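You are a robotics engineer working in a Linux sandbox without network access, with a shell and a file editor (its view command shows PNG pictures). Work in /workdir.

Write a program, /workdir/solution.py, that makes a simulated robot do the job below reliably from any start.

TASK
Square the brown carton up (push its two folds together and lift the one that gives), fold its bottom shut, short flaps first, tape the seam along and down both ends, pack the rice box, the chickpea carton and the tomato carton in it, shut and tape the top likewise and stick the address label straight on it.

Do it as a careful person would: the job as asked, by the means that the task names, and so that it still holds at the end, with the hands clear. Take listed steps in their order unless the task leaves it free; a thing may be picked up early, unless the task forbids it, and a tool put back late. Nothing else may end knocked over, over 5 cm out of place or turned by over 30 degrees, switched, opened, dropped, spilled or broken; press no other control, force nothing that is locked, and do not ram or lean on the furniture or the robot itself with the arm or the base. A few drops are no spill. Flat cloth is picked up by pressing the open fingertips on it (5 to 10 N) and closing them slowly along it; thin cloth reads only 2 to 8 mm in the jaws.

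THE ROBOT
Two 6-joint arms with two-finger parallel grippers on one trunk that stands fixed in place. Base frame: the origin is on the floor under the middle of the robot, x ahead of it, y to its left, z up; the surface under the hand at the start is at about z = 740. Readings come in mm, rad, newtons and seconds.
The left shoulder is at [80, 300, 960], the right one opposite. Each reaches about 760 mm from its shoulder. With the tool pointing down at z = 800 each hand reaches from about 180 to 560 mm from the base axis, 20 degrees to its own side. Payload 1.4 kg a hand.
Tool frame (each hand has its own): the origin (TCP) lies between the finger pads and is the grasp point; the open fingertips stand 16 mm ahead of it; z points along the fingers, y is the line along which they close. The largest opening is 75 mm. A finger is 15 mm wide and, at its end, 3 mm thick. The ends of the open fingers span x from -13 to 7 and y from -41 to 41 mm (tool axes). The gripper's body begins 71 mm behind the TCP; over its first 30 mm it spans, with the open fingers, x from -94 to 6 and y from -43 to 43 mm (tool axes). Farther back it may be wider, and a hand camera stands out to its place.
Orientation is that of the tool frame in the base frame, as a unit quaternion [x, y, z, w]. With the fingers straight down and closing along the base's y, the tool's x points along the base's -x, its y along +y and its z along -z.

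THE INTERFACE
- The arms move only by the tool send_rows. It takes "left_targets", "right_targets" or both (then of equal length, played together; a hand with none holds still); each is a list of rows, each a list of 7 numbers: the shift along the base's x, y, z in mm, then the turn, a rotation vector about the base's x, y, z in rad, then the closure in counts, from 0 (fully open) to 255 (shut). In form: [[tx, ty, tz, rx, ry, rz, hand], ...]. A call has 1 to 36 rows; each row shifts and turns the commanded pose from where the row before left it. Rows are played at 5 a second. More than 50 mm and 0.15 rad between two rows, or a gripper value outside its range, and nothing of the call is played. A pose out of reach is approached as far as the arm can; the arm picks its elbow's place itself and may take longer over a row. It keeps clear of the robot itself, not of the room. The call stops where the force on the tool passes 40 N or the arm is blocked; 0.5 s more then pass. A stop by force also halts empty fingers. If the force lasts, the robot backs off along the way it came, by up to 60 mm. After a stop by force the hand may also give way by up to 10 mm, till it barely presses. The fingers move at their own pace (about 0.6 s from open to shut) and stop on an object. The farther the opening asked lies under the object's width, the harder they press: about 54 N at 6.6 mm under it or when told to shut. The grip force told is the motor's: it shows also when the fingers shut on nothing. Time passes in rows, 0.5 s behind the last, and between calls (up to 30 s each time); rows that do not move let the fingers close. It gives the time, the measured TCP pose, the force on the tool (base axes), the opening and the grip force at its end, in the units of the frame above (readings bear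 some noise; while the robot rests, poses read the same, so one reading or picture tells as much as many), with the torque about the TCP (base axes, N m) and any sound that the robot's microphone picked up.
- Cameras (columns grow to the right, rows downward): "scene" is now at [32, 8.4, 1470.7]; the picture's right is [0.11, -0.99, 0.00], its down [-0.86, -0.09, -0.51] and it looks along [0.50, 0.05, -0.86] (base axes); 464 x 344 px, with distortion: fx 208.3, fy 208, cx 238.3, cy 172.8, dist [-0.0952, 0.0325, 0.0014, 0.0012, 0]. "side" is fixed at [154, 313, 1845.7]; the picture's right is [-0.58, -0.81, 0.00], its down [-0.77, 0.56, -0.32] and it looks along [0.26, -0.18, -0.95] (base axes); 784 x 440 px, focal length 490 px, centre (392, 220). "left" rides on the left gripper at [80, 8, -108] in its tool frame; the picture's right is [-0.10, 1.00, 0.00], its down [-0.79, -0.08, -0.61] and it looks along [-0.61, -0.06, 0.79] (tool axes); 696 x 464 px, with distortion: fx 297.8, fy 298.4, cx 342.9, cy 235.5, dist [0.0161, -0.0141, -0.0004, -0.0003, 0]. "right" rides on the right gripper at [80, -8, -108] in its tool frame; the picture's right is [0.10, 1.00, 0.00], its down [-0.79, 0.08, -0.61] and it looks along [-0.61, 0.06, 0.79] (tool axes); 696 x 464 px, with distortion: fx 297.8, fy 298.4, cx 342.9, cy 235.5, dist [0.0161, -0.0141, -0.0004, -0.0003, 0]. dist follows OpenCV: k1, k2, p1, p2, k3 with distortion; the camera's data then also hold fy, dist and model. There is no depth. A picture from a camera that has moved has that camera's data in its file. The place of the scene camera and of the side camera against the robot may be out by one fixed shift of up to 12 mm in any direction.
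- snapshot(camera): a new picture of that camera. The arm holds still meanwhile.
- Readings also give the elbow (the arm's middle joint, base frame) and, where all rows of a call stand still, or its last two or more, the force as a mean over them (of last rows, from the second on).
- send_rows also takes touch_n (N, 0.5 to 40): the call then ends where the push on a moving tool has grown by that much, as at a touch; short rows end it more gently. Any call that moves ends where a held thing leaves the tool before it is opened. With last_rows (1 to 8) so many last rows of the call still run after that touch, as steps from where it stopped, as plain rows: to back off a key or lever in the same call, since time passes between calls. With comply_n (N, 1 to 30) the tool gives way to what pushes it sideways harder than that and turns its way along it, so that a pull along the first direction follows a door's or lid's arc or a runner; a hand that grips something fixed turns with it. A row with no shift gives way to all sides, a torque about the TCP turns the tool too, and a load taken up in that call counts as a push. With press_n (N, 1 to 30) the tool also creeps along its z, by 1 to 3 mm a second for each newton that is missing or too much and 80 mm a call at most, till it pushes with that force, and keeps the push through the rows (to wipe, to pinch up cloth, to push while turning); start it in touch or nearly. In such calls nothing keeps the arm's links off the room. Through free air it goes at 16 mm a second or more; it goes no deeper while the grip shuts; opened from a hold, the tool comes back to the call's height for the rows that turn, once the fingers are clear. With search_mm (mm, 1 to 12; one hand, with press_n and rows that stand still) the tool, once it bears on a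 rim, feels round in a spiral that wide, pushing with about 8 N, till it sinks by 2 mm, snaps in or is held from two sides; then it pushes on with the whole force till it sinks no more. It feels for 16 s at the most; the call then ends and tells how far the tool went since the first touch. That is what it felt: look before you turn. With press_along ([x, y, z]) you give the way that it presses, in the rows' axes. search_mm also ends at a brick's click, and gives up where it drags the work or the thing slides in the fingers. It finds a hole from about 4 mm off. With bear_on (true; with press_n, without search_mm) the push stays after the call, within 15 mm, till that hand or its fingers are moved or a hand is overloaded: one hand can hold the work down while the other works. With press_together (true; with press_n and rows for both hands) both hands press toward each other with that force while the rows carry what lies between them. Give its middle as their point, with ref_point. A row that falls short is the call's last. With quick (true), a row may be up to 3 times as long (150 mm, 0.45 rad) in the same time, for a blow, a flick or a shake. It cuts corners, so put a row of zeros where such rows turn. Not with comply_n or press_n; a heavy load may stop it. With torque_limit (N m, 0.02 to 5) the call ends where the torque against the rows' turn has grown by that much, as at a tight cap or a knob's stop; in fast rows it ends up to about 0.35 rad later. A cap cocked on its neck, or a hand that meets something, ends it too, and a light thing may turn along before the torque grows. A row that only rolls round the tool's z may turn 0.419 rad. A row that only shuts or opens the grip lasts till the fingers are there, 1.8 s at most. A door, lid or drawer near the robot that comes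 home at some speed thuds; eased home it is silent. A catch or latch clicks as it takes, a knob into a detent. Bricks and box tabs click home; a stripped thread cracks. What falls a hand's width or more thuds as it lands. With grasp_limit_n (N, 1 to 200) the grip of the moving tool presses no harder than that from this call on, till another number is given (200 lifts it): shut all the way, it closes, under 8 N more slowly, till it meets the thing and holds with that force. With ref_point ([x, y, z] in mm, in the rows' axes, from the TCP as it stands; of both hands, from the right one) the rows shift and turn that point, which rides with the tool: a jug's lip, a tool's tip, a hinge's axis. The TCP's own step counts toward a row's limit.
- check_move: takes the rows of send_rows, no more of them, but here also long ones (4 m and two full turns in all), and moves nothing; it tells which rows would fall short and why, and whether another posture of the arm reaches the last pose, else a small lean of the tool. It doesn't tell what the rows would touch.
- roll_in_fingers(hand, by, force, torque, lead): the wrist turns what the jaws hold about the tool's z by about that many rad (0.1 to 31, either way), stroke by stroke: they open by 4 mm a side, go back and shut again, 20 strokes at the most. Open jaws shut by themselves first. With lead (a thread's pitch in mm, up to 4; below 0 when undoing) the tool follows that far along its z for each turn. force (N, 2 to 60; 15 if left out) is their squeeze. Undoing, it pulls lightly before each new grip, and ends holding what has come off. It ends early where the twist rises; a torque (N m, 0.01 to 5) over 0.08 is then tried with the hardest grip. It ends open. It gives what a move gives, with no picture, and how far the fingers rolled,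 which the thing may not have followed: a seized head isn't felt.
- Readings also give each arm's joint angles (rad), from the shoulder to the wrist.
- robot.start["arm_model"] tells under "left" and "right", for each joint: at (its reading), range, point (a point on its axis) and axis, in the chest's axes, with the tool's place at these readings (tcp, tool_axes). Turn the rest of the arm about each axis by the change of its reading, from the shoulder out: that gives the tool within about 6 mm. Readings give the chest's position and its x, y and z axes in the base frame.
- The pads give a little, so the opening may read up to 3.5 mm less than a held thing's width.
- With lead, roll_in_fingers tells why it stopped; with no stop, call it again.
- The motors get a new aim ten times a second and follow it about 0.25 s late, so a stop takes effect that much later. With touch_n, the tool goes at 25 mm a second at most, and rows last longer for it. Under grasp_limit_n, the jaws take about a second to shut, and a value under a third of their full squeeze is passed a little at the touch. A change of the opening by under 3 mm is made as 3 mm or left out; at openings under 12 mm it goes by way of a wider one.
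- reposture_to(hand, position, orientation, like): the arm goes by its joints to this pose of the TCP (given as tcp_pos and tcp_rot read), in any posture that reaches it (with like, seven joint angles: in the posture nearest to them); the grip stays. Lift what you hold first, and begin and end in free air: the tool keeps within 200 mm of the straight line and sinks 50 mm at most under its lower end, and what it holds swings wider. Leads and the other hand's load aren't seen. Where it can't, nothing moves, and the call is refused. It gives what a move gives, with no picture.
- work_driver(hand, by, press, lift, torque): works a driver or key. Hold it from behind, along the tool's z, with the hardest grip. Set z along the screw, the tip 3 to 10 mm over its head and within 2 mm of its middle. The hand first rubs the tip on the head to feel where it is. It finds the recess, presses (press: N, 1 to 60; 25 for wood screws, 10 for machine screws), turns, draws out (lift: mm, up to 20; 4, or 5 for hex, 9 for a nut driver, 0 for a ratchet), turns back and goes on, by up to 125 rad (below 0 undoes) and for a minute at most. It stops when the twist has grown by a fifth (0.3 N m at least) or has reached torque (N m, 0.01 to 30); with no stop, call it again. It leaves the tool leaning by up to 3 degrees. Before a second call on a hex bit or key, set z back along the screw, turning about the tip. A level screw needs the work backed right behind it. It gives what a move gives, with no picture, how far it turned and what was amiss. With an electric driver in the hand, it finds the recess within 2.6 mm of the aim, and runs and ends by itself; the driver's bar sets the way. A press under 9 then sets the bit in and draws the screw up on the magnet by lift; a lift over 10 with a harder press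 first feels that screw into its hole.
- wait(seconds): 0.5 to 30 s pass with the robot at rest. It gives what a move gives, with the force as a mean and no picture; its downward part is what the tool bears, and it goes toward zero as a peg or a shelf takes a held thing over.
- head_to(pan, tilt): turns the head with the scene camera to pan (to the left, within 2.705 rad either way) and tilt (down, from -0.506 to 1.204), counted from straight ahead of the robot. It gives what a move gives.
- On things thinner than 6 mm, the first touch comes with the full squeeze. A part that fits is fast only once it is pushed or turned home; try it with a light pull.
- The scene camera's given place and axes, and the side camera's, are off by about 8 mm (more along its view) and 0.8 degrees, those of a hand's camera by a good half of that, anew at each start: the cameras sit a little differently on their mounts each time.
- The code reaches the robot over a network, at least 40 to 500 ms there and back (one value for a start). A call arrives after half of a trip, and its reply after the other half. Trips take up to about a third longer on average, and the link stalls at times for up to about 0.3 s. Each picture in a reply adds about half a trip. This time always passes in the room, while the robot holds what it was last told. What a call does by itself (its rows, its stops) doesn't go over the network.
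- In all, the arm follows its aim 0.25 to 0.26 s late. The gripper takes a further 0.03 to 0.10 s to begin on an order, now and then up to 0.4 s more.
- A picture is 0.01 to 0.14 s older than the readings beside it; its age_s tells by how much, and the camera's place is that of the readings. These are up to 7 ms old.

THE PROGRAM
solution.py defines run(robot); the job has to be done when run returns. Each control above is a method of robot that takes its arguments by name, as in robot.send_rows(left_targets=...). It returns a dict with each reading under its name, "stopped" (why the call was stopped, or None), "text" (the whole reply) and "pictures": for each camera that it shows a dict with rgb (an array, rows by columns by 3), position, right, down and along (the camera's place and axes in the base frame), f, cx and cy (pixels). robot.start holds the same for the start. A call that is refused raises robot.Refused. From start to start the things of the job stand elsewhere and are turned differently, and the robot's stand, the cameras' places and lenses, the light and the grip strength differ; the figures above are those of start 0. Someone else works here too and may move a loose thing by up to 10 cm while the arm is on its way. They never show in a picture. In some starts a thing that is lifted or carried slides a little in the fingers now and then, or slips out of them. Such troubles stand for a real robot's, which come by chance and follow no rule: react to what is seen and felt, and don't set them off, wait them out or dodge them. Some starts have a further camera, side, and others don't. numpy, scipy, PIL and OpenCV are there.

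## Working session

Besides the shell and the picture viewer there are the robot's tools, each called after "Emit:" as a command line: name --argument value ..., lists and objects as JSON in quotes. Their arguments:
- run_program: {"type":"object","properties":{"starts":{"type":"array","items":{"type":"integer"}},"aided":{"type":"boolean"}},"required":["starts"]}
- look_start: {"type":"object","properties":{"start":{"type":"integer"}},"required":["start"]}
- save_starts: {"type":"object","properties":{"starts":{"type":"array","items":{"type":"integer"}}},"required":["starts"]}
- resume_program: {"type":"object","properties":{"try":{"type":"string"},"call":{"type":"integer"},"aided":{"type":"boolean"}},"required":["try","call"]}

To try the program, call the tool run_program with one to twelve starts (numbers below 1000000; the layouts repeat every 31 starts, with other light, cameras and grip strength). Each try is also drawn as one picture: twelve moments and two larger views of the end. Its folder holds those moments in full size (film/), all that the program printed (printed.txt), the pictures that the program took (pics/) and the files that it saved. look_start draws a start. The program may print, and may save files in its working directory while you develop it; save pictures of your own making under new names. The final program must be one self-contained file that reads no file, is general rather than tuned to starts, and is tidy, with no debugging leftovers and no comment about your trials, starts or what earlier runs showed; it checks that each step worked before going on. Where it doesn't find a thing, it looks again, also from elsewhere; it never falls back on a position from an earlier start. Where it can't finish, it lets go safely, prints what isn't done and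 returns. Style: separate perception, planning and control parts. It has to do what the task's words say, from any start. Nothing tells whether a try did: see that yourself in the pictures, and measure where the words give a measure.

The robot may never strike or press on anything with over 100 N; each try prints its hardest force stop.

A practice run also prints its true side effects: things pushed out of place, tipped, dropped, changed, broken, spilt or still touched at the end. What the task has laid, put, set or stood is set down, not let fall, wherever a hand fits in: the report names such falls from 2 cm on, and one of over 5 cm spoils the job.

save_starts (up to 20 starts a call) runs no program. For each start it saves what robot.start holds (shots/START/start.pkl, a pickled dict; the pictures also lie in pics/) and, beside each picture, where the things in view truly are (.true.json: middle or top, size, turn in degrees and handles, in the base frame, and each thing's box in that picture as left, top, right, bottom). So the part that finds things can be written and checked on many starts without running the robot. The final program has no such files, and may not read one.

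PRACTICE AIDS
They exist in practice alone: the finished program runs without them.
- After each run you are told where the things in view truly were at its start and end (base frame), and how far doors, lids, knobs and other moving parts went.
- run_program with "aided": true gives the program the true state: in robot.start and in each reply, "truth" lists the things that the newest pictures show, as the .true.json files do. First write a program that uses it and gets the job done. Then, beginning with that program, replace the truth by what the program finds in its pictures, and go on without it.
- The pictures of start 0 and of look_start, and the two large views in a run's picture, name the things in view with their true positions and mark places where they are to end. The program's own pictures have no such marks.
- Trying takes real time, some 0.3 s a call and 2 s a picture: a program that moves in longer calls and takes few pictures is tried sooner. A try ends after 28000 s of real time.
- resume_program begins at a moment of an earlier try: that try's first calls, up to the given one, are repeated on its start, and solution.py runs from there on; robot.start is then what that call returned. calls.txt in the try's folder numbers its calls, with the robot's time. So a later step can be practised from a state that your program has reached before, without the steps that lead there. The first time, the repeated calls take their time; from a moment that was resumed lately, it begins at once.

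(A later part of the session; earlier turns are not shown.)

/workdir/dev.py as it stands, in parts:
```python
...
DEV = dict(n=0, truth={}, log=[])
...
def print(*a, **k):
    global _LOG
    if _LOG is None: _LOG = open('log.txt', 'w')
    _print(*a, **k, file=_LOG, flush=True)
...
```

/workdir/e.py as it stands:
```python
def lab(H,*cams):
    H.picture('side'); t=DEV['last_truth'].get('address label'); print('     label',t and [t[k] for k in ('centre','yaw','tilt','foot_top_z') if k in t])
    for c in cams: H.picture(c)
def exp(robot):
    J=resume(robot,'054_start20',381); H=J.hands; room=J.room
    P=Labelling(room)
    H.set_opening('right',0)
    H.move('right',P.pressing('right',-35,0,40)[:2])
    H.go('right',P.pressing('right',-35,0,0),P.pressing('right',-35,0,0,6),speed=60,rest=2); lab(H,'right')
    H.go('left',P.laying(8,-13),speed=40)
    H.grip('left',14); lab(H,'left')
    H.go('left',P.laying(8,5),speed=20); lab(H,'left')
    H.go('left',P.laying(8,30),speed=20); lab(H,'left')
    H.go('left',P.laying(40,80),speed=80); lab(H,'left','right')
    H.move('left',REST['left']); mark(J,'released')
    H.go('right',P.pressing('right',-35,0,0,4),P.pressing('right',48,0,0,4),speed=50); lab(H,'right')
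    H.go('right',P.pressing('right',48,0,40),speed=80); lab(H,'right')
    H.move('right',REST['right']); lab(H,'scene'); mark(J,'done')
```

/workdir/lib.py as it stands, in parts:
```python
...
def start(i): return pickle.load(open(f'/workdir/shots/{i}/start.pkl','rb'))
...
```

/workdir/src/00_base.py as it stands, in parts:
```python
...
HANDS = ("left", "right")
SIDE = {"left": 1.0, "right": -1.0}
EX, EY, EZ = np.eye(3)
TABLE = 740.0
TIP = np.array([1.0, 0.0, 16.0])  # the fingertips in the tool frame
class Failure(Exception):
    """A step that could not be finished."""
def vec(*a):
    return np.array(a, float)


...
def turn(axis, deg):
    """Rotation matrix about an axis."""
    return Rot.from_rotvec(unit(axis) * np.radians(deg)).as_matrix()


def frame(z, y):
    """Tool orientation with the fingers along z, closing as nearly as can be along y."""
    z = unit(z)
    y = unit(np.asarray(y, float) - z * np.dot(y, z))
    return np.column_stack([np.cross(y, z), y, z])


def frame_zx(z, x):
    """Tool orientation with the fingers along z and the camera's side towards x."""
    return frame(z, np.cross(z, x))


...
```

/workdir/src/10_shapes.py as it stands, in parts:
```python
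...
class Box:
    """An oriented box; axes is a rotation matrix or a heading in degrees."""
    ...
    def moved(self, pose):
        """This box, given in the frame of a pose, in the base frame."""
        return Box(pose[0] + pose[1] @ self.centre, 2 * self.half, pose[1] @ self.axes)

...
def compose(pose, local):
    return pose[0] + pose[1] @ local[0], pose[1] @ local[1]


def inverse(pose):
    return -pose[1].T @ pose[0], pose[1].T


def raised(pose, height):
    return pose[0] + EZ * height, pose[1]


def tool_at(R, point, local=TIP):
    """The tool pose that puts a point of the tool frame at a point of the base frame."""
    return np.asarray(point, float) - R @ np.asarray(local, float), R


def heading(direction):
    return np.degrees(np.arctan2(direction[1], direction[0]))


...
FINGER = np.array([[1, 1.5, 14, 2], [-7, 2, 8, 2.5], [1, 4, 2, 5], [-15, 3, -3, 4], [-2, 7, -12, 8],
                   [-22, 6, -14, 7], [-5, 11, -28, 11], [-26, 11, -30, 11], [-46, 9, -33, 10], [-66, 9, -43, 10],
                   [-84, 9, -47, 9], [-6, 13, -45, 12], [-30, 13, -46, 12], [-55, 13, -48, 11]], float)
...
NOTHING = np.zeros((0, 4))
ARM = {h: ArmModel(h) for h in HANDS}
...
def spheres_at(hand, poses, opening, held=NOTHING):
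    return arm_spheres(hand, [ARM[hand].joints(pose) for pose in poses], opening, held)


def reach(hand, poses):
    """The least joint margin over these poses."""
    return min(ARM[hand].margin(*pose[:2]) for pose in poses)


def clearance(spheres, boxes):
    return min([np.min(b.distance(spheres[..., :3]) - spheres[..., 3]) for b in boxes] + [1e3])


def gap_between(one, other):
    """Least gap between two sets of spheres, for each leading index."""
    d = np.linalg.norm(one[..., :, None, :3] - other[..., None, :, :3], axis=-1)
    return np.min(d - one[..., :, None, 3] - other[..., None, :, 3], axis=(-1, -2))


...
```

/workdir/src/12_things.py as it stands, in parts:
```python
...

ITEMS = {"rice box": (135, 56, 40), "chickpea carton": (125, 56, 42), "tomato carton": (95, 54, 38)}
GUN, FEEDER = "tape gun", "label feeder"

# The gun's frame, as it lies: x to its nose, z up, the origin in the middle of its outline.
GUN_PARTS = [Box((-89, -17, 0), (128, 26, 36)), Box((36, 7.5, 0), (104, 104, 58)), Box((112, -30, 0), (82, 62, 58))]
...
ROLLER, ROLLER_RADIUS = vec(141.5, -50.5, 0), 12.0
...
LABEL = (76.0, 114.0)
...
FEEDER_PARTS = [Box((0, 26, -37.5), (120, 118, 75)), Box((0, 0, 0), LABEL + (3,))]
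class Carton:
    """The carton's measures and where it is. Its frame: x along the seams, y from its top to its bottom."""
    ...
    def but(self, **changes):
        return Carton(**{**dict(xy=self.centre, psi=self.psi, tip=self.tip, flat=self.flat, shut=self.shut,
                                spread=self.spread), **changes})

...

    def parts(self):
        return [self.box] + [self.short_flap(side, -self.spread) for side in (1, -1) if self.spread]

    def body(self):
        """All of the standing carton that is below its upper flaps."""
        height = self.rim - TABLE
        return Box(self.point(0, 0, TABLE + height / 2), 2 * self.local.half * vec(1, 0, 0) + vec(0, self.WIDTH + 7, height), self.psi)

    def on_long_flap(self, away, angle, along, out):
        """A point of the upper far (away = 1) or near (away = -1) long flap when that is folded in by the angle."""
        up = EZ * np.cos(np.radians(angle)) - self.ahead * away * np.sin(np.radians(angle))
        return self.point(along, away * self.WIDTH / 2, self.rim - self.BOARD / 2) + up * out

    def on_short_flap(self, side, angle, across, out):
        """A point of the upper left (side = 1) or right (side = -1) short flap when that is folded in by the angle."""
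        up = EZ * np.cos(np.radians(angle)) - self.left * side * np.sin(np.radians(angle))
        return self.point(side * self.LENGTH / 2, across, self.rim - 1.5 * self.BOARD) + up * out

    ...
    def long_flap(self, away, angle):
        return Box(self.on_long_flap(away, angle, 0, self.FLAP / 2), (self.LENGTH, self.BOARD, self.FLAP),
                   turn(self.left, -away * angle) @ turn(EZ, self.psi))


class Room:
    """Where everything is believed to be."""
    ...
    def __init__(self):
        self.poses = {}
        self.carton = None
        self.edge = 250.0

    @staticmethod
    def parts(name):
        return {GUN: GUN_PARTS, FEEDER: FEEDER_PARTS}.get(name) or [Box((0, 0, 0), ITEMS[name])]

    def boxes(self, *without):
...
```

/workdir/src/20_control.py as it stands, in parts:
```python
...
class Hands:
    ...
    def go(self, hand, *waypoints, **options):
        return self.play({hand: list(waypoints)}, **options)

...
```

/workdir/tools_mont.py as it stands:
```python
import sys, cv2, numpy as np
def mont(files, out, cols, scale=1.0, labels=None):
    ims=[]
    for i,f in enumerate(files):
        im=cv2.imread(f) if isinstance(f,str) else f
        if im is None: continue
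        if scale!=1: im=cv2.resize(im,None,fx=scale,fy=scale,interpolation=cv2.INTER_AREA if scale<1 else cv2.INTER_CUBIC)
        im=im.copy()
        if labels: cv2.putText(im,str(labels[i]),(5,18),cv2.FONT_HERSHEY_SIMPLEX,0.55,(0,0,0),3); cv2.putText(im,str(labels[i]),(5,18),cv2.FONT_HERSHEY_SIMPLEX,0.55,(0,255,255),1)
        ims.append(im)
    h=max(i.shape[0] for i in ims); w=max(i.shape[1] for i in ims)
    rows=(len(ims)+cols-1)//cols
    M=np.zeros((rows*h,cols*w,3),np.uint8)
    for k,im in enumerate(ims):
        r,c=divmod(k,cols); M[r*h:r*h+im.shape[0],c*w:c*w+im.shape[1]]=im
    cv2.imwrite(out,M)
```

View /workdir/v/a.png

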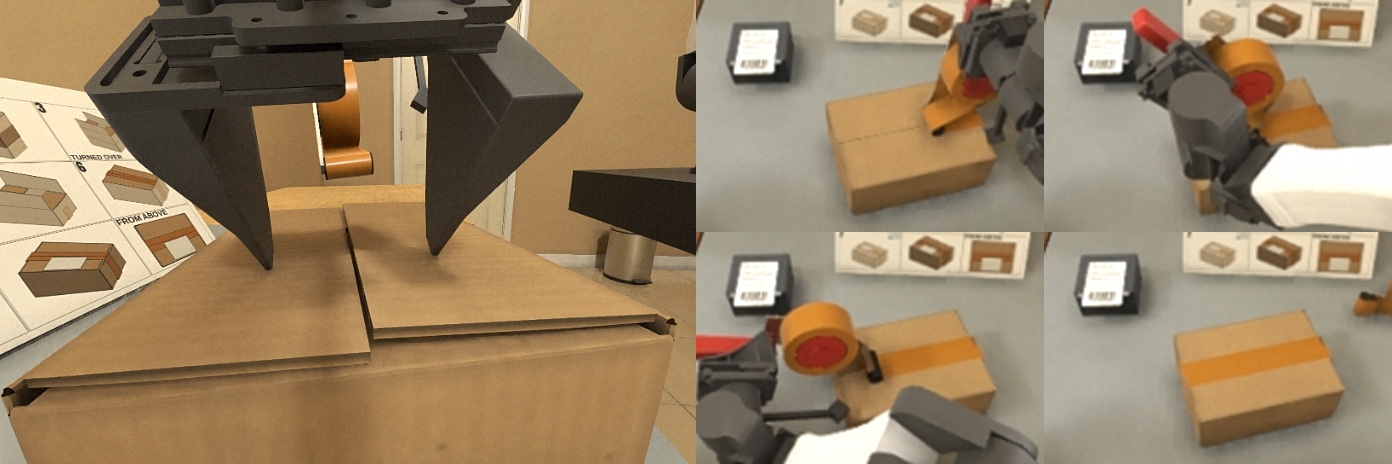

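```bash
cd /workdir; cp -r src src_v2; cat > src/15_plans.py <<'E'


# ---------------------------------------------------------------- planning: grasps, places and paths

def fitness(hand, poses, opening, boxes, held=NOTHING):
    """1 for poses well within reach and clear of the boxes, 0 or less for those that are not."""
    margin = reach(hand, poses) / 0.2
    if margin <= 0:
        return margin
    return min(1.0, margin, clearance(spheres_at(hand, poses, opening, held), boxes) / 25)


class Plan:
    """fit: the lowest score among the choices made; the plan can be played if that is above zero."""
    fit = 1.0

    def choose(self, candidates, score):
        top, choice = max(((score(c), c) for c in candidates), key=lambda pair: pair[0])
        self.fit = min(self.fit, top)
        return choice

    def checked(self):
        print('    plan', type(self).__name__, round(self.fit, 2))  # DEV
        if self.fit <= 0:
            raise Failure("no way found for " + type(self).__name__.lower())
        return self


def between(start, goal, k):
    """The carton on its way from one rest to another."""
    return start.but(xy=start.centre + (goal.centre - start.centre) * k, psi=start.psi + (goal.psi - start.psi) * k,
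                     tip=start.tip + (goal.tip - start.tip) * k)


def leaning(hand, point, lean):
    """A tool orientation that points down, leaning away from the arm's shoulder."""
    return turn(EZ, heading(point - ARM[hand].base)) @ turn(EY, -lean) @ frame(-EZ, EY)


def along_seam(hand, carton, tilt, lean):
    """A tool that comes from its own end of the carton, tilted from upright, with the camera outward."""
    outward = carton.left * SIDE[hand]
    return turn(carton.left, -lean) @ frame_zx(-EZ - outward * np.tan(np.radians(tilt)), outward)


def pressed(pose, force):
    """A waypoint at which the fingertips push down."""
    return pose[0], pose[1], [(-EZ * force, TIP)]


# ---- things in one hand

def grasp_from_above(point, lean, yaw=0):
    """A tool pose in a lying thing's frame that closes across the thing's y; with no yaw the camera is towards -x."""
    return np.array(point, float), turn(EZ, yaw) @ turn(EY, -lean) @ frame(-EZ, EY)


TAPING_GRASP = grasp_from_above((-45, -17, -5), 0, 180)


def grasps_of(room, name):
    if name == GUN:
        return [grasp_from_above((-80, -17, -3), lean) for lean in (10, 20, 30)]
    return [grasp_from_above((0, 0, room.sizes[name][2] / 2 - 8), lean, yaw) for lean in (5, 15, 25, 35) for yaw in (0, 180)]


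def grasp_fitness(room, name, pose, grasp):
    tool = compose(pose, grasp)
    others = room.boxes(name, "table") if room.carton_in_way else room.boxes(name, "table", "carton")
    return fitness(HAND_FOR[name], [tool, raised(tool, 60)], 75, others)


class Moving(Plan):
    """A grasp that serves both where a thing is and where it is to go."""

    def __init__(self, room, name, place):
        self.place = place
        self.grasp = self.choose(grasps_of(room, name), lambda g: min(
            grasp_fitness(room, name, pose, g) for pose in (room.poses[name], place)))


def parking(room, name, keep_clear, next_grasps):
    """The move to the nearest place that is clear of some spheres and where one of the next grasps is easy."""
    now, hand = room.poses[name], HAND_FOR[name]
    others = room.boxes(name, "table")
    places = [(vec(x, SIDE[hand] * y, now[0][2]), turn(EZ, yaw)) for x in range(280, 660, 20) for y in range(240, 740, 20)
              for yaw in range(-180, 180, 15)]
    places.sort(key=lambda p: np.linalg.norm(p[0] - now[0]) + 30 * np.linalg.norm(p[1] - now[1]))
    for least in (0.7, 0.3):
        for place in places:
            parts = [part.moved(place) for part in room.parts(name)]
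            if parts[len(parts) // 2].corners()[:, 0].min() < room.edge + 10:
                continue
            grasps = [g for g in next_grasps if reach(hand, [compose(place, g)]) > 0.2 * least]
            if not grasps or clearance(keep_clear, parts) < 25 or clearance(room.spheres(name, place), others) < 35:
                continue
            if any(grasp_fitness(room, name, place, g) > least for g in grasps):
                plan = Moving(room, name, place)
                if plan.fit > least / 2:
                    return plan
    raise Failure("no free place for the " + name)


# ---- opening the carton

class Dragging(Plan):
    """Two fingertips pressed on the flat carton slide it over the table."""

    def __init__(self, room, goal):
        way = [between(room.carton, goal, k) for k in np.linspace(0, 1, 6)]
        boxes, self.paths = room.boxes("table", "carton"), {}
        for hand, spots in (("left", (70, 95, 40)), ("right", (-240, -265, -200))):
            def path(choice):
                points = [c.point(choice[0], -choice[1], TABLE + 12) for c in way]
                return [tool_at(leaning(hand, p, choice[2]), p) for p in points]

            self.paths[hand] = path(self.choose(itertools.product(spots, (0, 20, 35), (5, 12, 20)), lambda c: fitness(
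                hand, path(c) + [raised(path(c)[0], 50)], 0, boxes) - c[2] / 200))


class Squaring(Plan):
    """Fingertip paths that raise the flat carton: the left tip at the fold that stays down, the right at the other."""
    OUTSIDE, BEYOND = 28.0, 133.0

    def __init__(self, room, carton):
        self.carton = carton
        boxes = room.boxes(GUN, "table", "carton", *ITEMS)

        def score(hand, **choice):
            vars(self).update(choice)
            return fitness(hand, self.sweep(hand), 0, boxes)

        self.lean = self.choose((15, 20, 8), lambda c: score("left", lean=c))
        self.swing = self.choose(range(0, 60, 5), lambda c: score("right", swing=c))

    def tool(self, hand, tilt):
        c = self.carton
        R = turn(c.ahead, -SIDE[hand] * tilt)
        R = R @ turn(c.left, -self.lean) if hand == "left" else turn(EZ, -self.swing) @ R
        return R @ frame(-EZ, c.left)

    def spoke(self, angle):
        """The direction of the end walls when the carton is open by that angle."""
        return EZ * np.sin(np.radians(angle)) - self.carton.left * np.cos(np.radians(angle))

    def fold(self, hand, angle):
        c = self.carton
        low = c.point(c.LENGTH / 2, 0, TABLE)
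        return low if hand == "left" else low - c.left * c.LENGTH + self.spoke(angle) * c.WIDTH + EZ * c.BOARD

    def at(self, hand, angle):
        tilts = (36, 36, 45, 45) if hand == "left" else (45, 55, 55, 45)
        return tool_at(self.tool(hand, np.interp(angle, (0, 30, 90, 120), tilts)), self.fold(hand, angle))

    def outside(self, hand):
        """Where a fingertip comes down to the table."""
        point = self.fold(hand, 0) + self.carton.left * SIDE[hand] * self.OUTSIDE
        return tool_at(self.at(hand, 0)[1], vec(point[0], point[1], TABLE))

    def sweep(self, hand):
        return [raised(self.outside(hand), 60), self.outside(hand)] + \
               [self.at(hand, a) for a in (0, 30, 60, 90) + (() if hand == "left" else (self.BEYOND,))]


# ---- the carton between both hands

class Clamping(Plan):
    """A way of holding the carton between both hands by its end walls, and the poses of the line between them."""
    OUTSIDE, LIFT = 26.0, 14.0
    opening = 0.0

    def at(self, hand, pose, outside=0.0):
        return compose(pose, tool_at(self.tools[hand], EX * SIDE[hand] * (Carton.END + outside)))

    def sweep(self, hand):
        return [self.at(hand, pose) for pose in self.way[::3]] + [self.at(hand, end, self.OUTSIDE) for end in self.ends]

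    def follow(self, start, goal, spot, steps):
        """The way of a spot of the carton's frame."""
        cartons = [between(start, goal, k) for k in np.linspace(0, 1, steps)]
        poses = [(c.centre + c.axes @ spot, turn(EZ, c.psi) @ turn(EX, c.tip - start.tip)) for c in cartons]
        self.ends, self.way = (poses[0], poses[-1]), [raised(pose, self.LIFT) for pose in poses]

    def tumble(self, start, goal, spot, steps):
        """The way of a spot from which the carton swings a quarter turn; it comes down rolling over its lowest edge."""
        corners = start.local.corners() * vec(0, 1, 1)
        edge = corners[np.argmin(corners @ between(start, goal, 0.5).axes[2])]
        first, last = (c.centre + c.axes @ edge for c in (start, goal))
        shares, poses = np.linspace(0, 1, steps), []
        for k in shares:
            c = between(start, goal, k)
            poses.append((first + (last - first) * min(1, 2 * k) + c.axes @ (spot - edge),
                          turn(EZ, c.psi) @ turn(EX, min(110 * k, 75))))
        self.ends = poses[0], poses[-1]
        self.way = [raised(pose, np.interp(k, (0, 0.35, 0.6, 1), (14, 24, 6, 4))) for k, pose in zip(shares, poses)]


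class Standing(Clamping):
    """Open fingers keep the carton square while they stand it bottom up."""
    opening, force, SPLAY = 60.0, 10.0, 14.0

    def __init__(self, room, goal, start=None):
        start, boxes, self.tools = start or room.carton, room.boxes("carton", GUN, *ITEMS), {}

        def score(choice):
            back = turn(EX, choice[0]) @ EZ
            self.follow(start, goal, EZ * choice[1], 19)
            for h in HANDS:
                self.tools[h] = frame_zx(-SIDE[h] * EX + back * np.tan(np.radians(self.SPLAY)), -back)
            return min(fitness(h, self.sweep(h), self.opening, boxes) for h in HANDS) - choice[1] / 400

        score(self.choose(itertools.product(range(85, 125, 5), (0, 20, 40)), score))


class Carrying(Clamping):
    """Closed fingertips carry the braced carton. They hold it where it hangs the way it is to be set down."""
    SPOTS = {(90, 180): (-8, -62), (180, 270): (-36, 0), (90, 90): (10, 0), (180, 180): (-13, -30), (270, 270): (-10, 0)}

    def __init__(self, room, goal):
        start, boxes, self.tools = room.carton, room.boxes("carton"), {}
        self.force = 10.0 if start.shut == 2 else 6.0
        spot = vec(0, *self.SPOTS[start.tip, goal.tip])
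        if start.tip == goal.tip:
            self.follow(start, goal, spot, 10)
        else:
            self.tumble(start, goal, spot, 22)
        for hand in HANDS:
            def score(lean):
                self.tools[hand] = turn(EX, -lean) @ frame(-EZ - EX * SIDE[hand] * np.tan(np.radians(50)), EX)
                return fitness(hand, self.sweep(hand), 0, boxes) - abs(lean - 30) / 1000

            score(self.choose(range(0, 110, 10), score))


# ---- flaps

def short_flap_path(hand, carton, angles, across=0.0):
    """A closed fingertip takes a short flap through these angles."""
    return [tool_at(along_seam(hand, carton, np.interp(angle, (40, 100, 145, 175), (60, 40, 22, 4)), 10 - across / 5),
                    carton.on_short_flap(SIDE[hand], angle, across, 60)) for angle in angles]


def spreading_path(hand, carton):
    """A closed fingertip bends a short flap outward."""
    R = turn(carton.ahead, -SIDE[hand] * 12) @ turn(carton.left, -18) @ frame(-EZ, carton.left)
    poses = [tool_at(R, carton.on_short_flap(SIDE[hand], angle, 0, 62)) for angle in np.linspace(30, -80, 8)]
    return [raised(poses[0], 55)] + poses


class Folding(Plan):
    """The right fingertips draw the far long flap shut while the left ones push the near one against them."""
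    ANGLES = (-26, 0, 18, 34, 52, 70, 90)

    def __init__(self, room, along, holding=None):
        """holding: where the right hand holds a short flap down while the left one begins."""
        self.room, self.along = room, along
        self.holding = holding and spheres_at("right", [holding], 0)

        def together(pair):
            fit = min(pair[0][0], pair[1][0])
            return fit if fit <= 0 else min(fit, gap_between(pair[0][2], pair[1][2]).min() / 50)

        pair = self.choose(itertools.product(*(self.options(hand) for hand in HANDS)), together)
        self.paths = {hand: option[1] for hand, option in zip(HANDS, pair)}

    def options(self, hand):
        choices = itertools.product((-20, 0, 20, 40), (35, 45, 55, 65), (-90, -45, 0, 45, 90))
        return sorted((self.option(hand, *choice) for choice in choices), key=lambda option: -option[0])[:16]

    def option(self, hand, swing, lean, roll):
        """Score, poses and spheres of a path: a lead-in, the flap's angles and a way off."""
        c, away = self.room.carton, -SIDE[hand]
        points = [c.on_long_flap(away, a, self.along, np.interp(a, (0, 90), (70, 58))) for a in self.ANGLES]
        R = turn(EZ, away * swing) @ leaning(hand, points[0], lean) @ turn(EZ, roll)
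        points = [points[0] + (EZ * 36 if away > 0 else -c.ahead * 15)] + points + [points[-1] + EZ * 75]
        poses = [tool_at(R, p) for p in points]
        margin = reach(hand, poses) / 0.4
        if margin <= 0:
            return margin, poses, None
        s = spheres_at(hand, poses, 0)
        gaps = [clearance(s[:1], [c.long_flap(away, 0)]) * 2, clearance(s, self.room.boxes("carton")),
                clearance(s[:, 2 * len(FINGER):], [c.body()])]
        gaps += [clearance(s[k + 1], [c.long_flap(-away, a)]) + 8 for k, a in enumerate(self.ANGLES[:-2])]
        if hand == "left" and self.holding is not None:
            gaps.append(gap_between(s[:6], self.holding).min() / 2)
        return min(1.0, margin, min(gaps) / 25), poses, s


# ---- packing

class Packing(Plan):
    """An item's way over a spread short flap and down to its place near the right end, where the left flap misses it."""
    PLACES = {RICE: (1, 0), CHICKPEA: (-1, 0), TOMATO: (0, 42)}  # the side of the carton, and the height of what lies below
    ALONG, ACROSS, TILT = -33.0, 42.0, 13.0

    def __init__(self, room, name):
        self.carton, self.hand, self.box = room.carton, HAND_FOR[name], room.parts(name)[0]
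        self.away, self.floor = self.PLACES[name]
        options = []
        for grasp in self.grasps(self.box.half[2]):
            fit, pitch = max((self.inside(grasp, pitch) - pitch / 1000, pitch) for pitch in (0, 10, 20, 30))
            options += [(fit, turned(grasp, yaw), grasp, pitch) for yaw in (0, 180)]
        _, self.grasp, *self.choice = self.choose(
            options, lambda o: min(o[0], grasp_fitness(room, name, room.poses[name], o[1])))

    @staticmethod
    def grasps(top):
        return [grasp_from_above((-back, 0, top - 6), lean) for lean in (8, 14, 20, 26) for back in (-15, 0, 12)]

    def item(self, along, across, height, pitch=0.0):
        """The item's pose at a height over its place; near a wall it tilts so that the hand stays clear."""
        c, across = self.carton, across * self.away
        R = turn(c.left, -self.TILT * across) @ turn(EZ, heading(-SIDE[self.hand] * c.left)) @ turn(EY, -pitch)
        low = np.min(self.box.corners() @ R[2])
        return c.point(along, across * self.ACROSS, TABLE + 2 * c.BOARD + self.floor + height - low), R

    def way(self, grasp, pitch):
        side, over = SIDE[self.hand], 180 - self.floor
        steps = [(side * 190, 0, over, pitch), (side * 50, 0, over - 15, pitch), (self.ALONG, 0.5, 70, pitch / 2),
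                 (self.ALONG, 1, 45), (self.ALONG, 1, 0)]
        return [compose(self.item(*step), grasp) for step in steps]

    def inside(self, grasp, pitch):
        way = self.way(grasp, pitch)
        spheres, shell = spheres_at(self.hand, way, 56), self.carton.shell()
        gaps = clearance(spheres[:3], shell), clearance(spheres[3:], shell[1:3] + shell[4:])
        return min(1.0, reach(self.hand, way) / 0.25, min(gaps) / 15)


def turned(pose, yaw):
    return compose((np.zeros(3), turn(EZ, yaw)), pose)


# ---- tape and label

class Taping(Plan):
    """The gun's roller goes up the right wall, along the seam and down the left wall; the left hand steadies the carton."""
    WALL, TAIL, FIRST_NOSE = Carton.END + ROLLER_RADIUS, 55.0, -18.0
    ROLLER_IN_TOOL = compose(inverse(TAPING_GRASP), (ROLLER, np.eye(3)))[0]

    def __init__(self, room):
        self.room, self.carton = room, room.carton
        self.offset = vec(-4, 0, 10)  # where the readings put the roller less where it is: along, across, up
        self.gun = room.spheres(GUN, inverse(TAPING_GRASP))
        self.beside = (-self.WALL - 75, TABLE + ROLLER_RADIUS - self.carton.rim, self.FIRST_NOSE)
        self.level, self.hold = self.beyond_gun()
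        self.stops = [(-40, 0), (25, 58), (70, (58 + self.level) / 2), (Carton.END - 14, self.level)]  # along, nose
        first = [self.at(-self.WALL - 20, height, self.FIRST_NOSE) for height in (-self.TAIL, 25)]
        top = [self.at(along, ROLLER_RADIUS, nose) for along, nose in self.stops]
        self.fit = min(self.fit, fitness("right", first + top, 24, room.boxes("carton", GUN), self.gun),
                       reach("right", [self.at(*self.beside)]) / 0.2,
                       reach("left", [self.on_seam(80, 56), self.on_seam(0, 40)]) / 0.2)

    def at(self, along, height, nose, press=(0, 0)):
        """A waypoint by the roller's place, the nose's angle from straight down, and the push to the left and down."""
        c = self.carton
        u = -EZ * np.cos(np.radians(nose)) - c.left * np.sin(np.radians(nose))
        R = np.column_stack([u, np.cross(-c.ahead, u), -c.ahead])
        gun = tool_at(R, c.point(*(vec(along, 0, c.rim + height) + self.offset)), ROLLER)
        return compose(gun, TAPING_GRASP) + ([(c.left * press[0] - EZ * press[1], self.ROLLER_IN_TOOL)],)

    def roller(self, tool):
        """Where the roller is at a pose of the tool: along, across, up."""
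        return self.carton.offsets(tool[0] + tool[1] @ self.ROLLER_IN_TOOL) - self.offset

    def on_seam(self, height, tilt):
        """The open left fingers, one on each long flap."""
        c = self.carton
        return tool_at(along_seam("left", c, tilt, 0), c.point(50, 0, c.rim + height))

    def beyond_gun(self):
        """The nose's angle at the last corner, and the left fingertips on the far flap with the arm passing over the gun."""
        c, guns = self.carton, {}
        for level in (100, 94, 88, 82, 76):
            last = [self.at(Carton.END - 10, 25, level), self.at(self.WALL + 10, -10, level - 4),
                    self.at(self.WALL + 10, -self.TAIL, level - 16)]
            guns[level] = (spheres_at("right", last, 24, self.gun),
                           fitness("right", last, 24, self.room.boxes("carton", GUN), self.gun))

        def pose(along, swing, lean, roll):
            point = c.point(along, 55, c.rim)
            return tool_at(turn(EZ, swing) @ leaning("left", point, lean) @ turn(EZ, roll), point)

        def score(choice):
            (gun, fit), hold = guns[choice[0]], pose(*choice[1:])
            fit = min(fit, reach("left", [hold, raised(hold, 35)]) / 0.25)
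            if fit <= 0:
                return fit
            s = spheres_at("left", [hold], 0)[0]
            return min(fit, clearance(s[2 * len(FINGER):], [c.body()]) / 20, (gap_between(s, gun).min() - 20) / 45)

        choice = self.choose(itertools.product(guns, (-40, -10, 20), (-20, 0), (25, 32, 39, 46), (45, 90)), score)
        return choice[0], pose(*choice[1:])


class Labelling(Plan):
    """The left hand pinches the label's free end and lays it on the near half of the top; the right one presses it down."""
    ACROSS, PITCH, DEPTH = -36.0, 30.0, 15.0

    def __init__(self, room):
        self.carton = c = room.carton
        self.place = c.point(0, self.ACROSS, c.rim), turn(EZ, heading(-c.ahead))

        def score(choice):
            self.pitch, self.roll = choice
            taking = [self.taking(room.poses[FEEDER], *at) for at in ((0, 0), (0, 70), (60, 30))]
            return min(fitness("left", taking, 30, room.boxes(FEEDER)),
                       fitness("left", [self.laying(5), self.laying(90)], 0, room.boxes("carton"))) - self.pitch / 300

        score(self.choose(itertools.product((10, 20, 30, 40), (1, -1)), score))

    def pinch(self, pitch):
        """The left tool in the label's frame."""
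        return tool_at(turn(EX, -pitch) @ frame(EY, EZ * self.roll), EY * (self.DEPTH - LABEL[1] / 2))

    def taking(self, label, back=0.0, height=0.0):
        p, R = compose(label, self.pinch(self.pitch))
        return p - label[1][:, 1] * back + EZ * height, R

    def laying(self, height, back=0.0):
        p, R = compose(self.place, self.pinch(self.PITCH))
        return p + EZ * height + self.carton.left * back, R

    def pressing(self, along, across):
        c = self.carton
        return tool_at(along_seam("right", c, 30, 10), c.point(along, self.ACROSS + across, c.rim))


REST = {h: (vec(230, SIDE[h] * 520, 990), turn(EZ, SIDE[h] * 50) @ frame(vec(0.3, 0, -1), EY)) for h in HANDS}
E
python3 - <<'E'
s=open('src/12_things.py').read()
s=s.replace('''ITEMS = {"rice box": (135, 56, 40), "chickpea carton": (125, 56, 42), "tomato carton": (95, 54, 38)}
GUN, FEEDER = "tape gun", "label feeder"
''','''RICE, CHICKPEA, TOMATO, GUN, FEEDER = "rice box", "chickpea carton", "tomato carton", "tape gun", "label feeder"
ITEMS = {RICE: (135, 56, 40), CHICKPEA: (125, 56, 42), TOMATO: (95, 54, 38)}
HAND_FOR = {RICE: "left", CHICKPEA: "left", TOMATO: "right", GUN: "right"}
''')
s=s.replace('''    def parts(self):
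        return [self.box]''','''    def offsets(self, point):
        """How far a point lies to the left of the middle of the upper face, ahead of it and over it."""
        d = point - self.point(0, 0, self.rim)
        return vec(d @ self.left, d @ self.ahead, d[2])

    def parts(self):
        return [self.box]''')
s=s.replace('''        self.carton = None
        self.edge = 250.0

    @staticmethod
    def parts(name):
        return {GUN: GUN_PARTS, FEEDER: FEEDER_PARTS}.get(name) or [Box((0, 0, 0), ITEMS[name])]
''','''        self.sizes = dict(ITEMS)  # length, width and height as each item lies
        self.carton = None
        self.edge = 250.0  # the table's front

    @property
    def carton_in_way(self):
        return self.carton is not None and not self.carton.flat

    def parts(self, name):
        return {GUN: GUN_PARTS, FEEDER: FEEDER_PARTS}.get(name) or [Box((0, 0, 0), self.sizes[name])]
''')
open('src/12_things.py','w').write(s)
E
cat > t21.py <<'E'
from lib import *
import builtins
room=Room(); room.edge=300
for tip,shut in ((90,1),(270,2)):
  for psi in (100,105,110,115):
    o='%d psi %d'%(tip,psi)
    for x in (440,455,470,485):
      o+=' |%d:'%x
      for y in (-55,-70,-85):
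        room.carton=Carton((x,y),psi,tip,shut=shut); P=Taping(room); o+=' %5.2f/%-3d'%(P.fit,P.level)
    print(o)
E
time python3 t21.py
```

```text
90 psi 100 |440:  0.35/88   0.65/94   0.63/100 |455:  0.29/82   0.64/94   0.69/100 |470:  0.15/82   0.45/94   0.71/100 |485: -0.06/76   0.24/88   0.74/100
90 psi 105 |440:  0.67/94   0.64/94   0.45/94  |455:  0.63/94   0.53/94   0.41/94  |470:  0.66/100  0.65/100  0.63/100 |485:  0.67/100  0.65/100  0.45/100
90 psi 110 |440:  0.60/94   0.51/94   0.51/94  |455:  0.53/94   0.48/94   0.40/94  |470:  0.46/94   0.42/94   0.31/94  |485:  0.44/94   0.39/100  0.38/100
90 psi 115 |440:  0.32/88   0.57/94   0.45/94  |455:  0.52/94   0.48/94   0.39/94  |470:  0.52/94   0.40/94   0.27/94  |485:  0.36/94   0.27/94   0.18/94 
270 psi 100 |440:  0.60/76   0.55/76   0.40/76  |455:  0.68/76   0.77/82   0.68/82  |470:  0.57/76   0.81/82   0.65/88  |485:  0.44/76   0.67/82   0.73/88 
270 psi 105 |440:  0.55/76   0.51/76   0.32/76  |455:  0.51/76   0.39/76   0.25/76  |470:  0.47/76   0.39/82   0.37/82  |485:  0.65/82   0.52/82   0.40/88 
270 psi 110 |440:  0.39/76   0.39/76   0.25/76  |455:  0.43/76   0.28/76   0.18/76  |470:  0.31/76   0.21/76   0.14/76  |485:  0.26/76   0.13/76   0.08/82 
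270 psi 115 |440:  0.39/76   0.39/76   0.33/76  |455:  0.39/76   0.32/76   0.25/76  |470:  0.25/76   0.19/76   0.17/76  |485:  0.16/76   0.16/76   0.05/76 
real	0m13.721s
user	0m12.586s
sys	0m1.257s
```

```bash
cd /workdir && ls && wc -l src/*.py dev.py e.py e_gun.py lib.py dry.py && cat mk.sh
```

```text
__pycache__
dev.py
dry.py
e.py
e_gun.py
exp_head.py
kin.py
lg.sh
lib.py
mk.sh
pics
rl.sh
runs
shots
show.py
solution.py
src
src_old
src_v2
start0
t1.py
t10.py
t11.py
t12.py
t13.py
t14.py
t15.py
t16.py
t17.py
t18.py
t19.py
t2.py
t20.py
t21.py
t3.py
t4.py
t5.py
t6.py
t7.py
t8.py
t9.py
tools_mont.py
v
  122 src/00_base.py
   45 src/05_camera.py
  138 src/10_shapes.py
  119 src/12_things.py
  429 src/15_plans.py
  139 src/20_control.py
  288 src/30_job.py
  118 dev.py
   18 e.py
   27 e_gun.py
   36 lib.py
   66 dry.py
 1545 total
#!/bin/bash
cd /workdir; cat src/*.py dev.py e_gun.py e.py > solution.py; python3 -m py_compile solution.py
```

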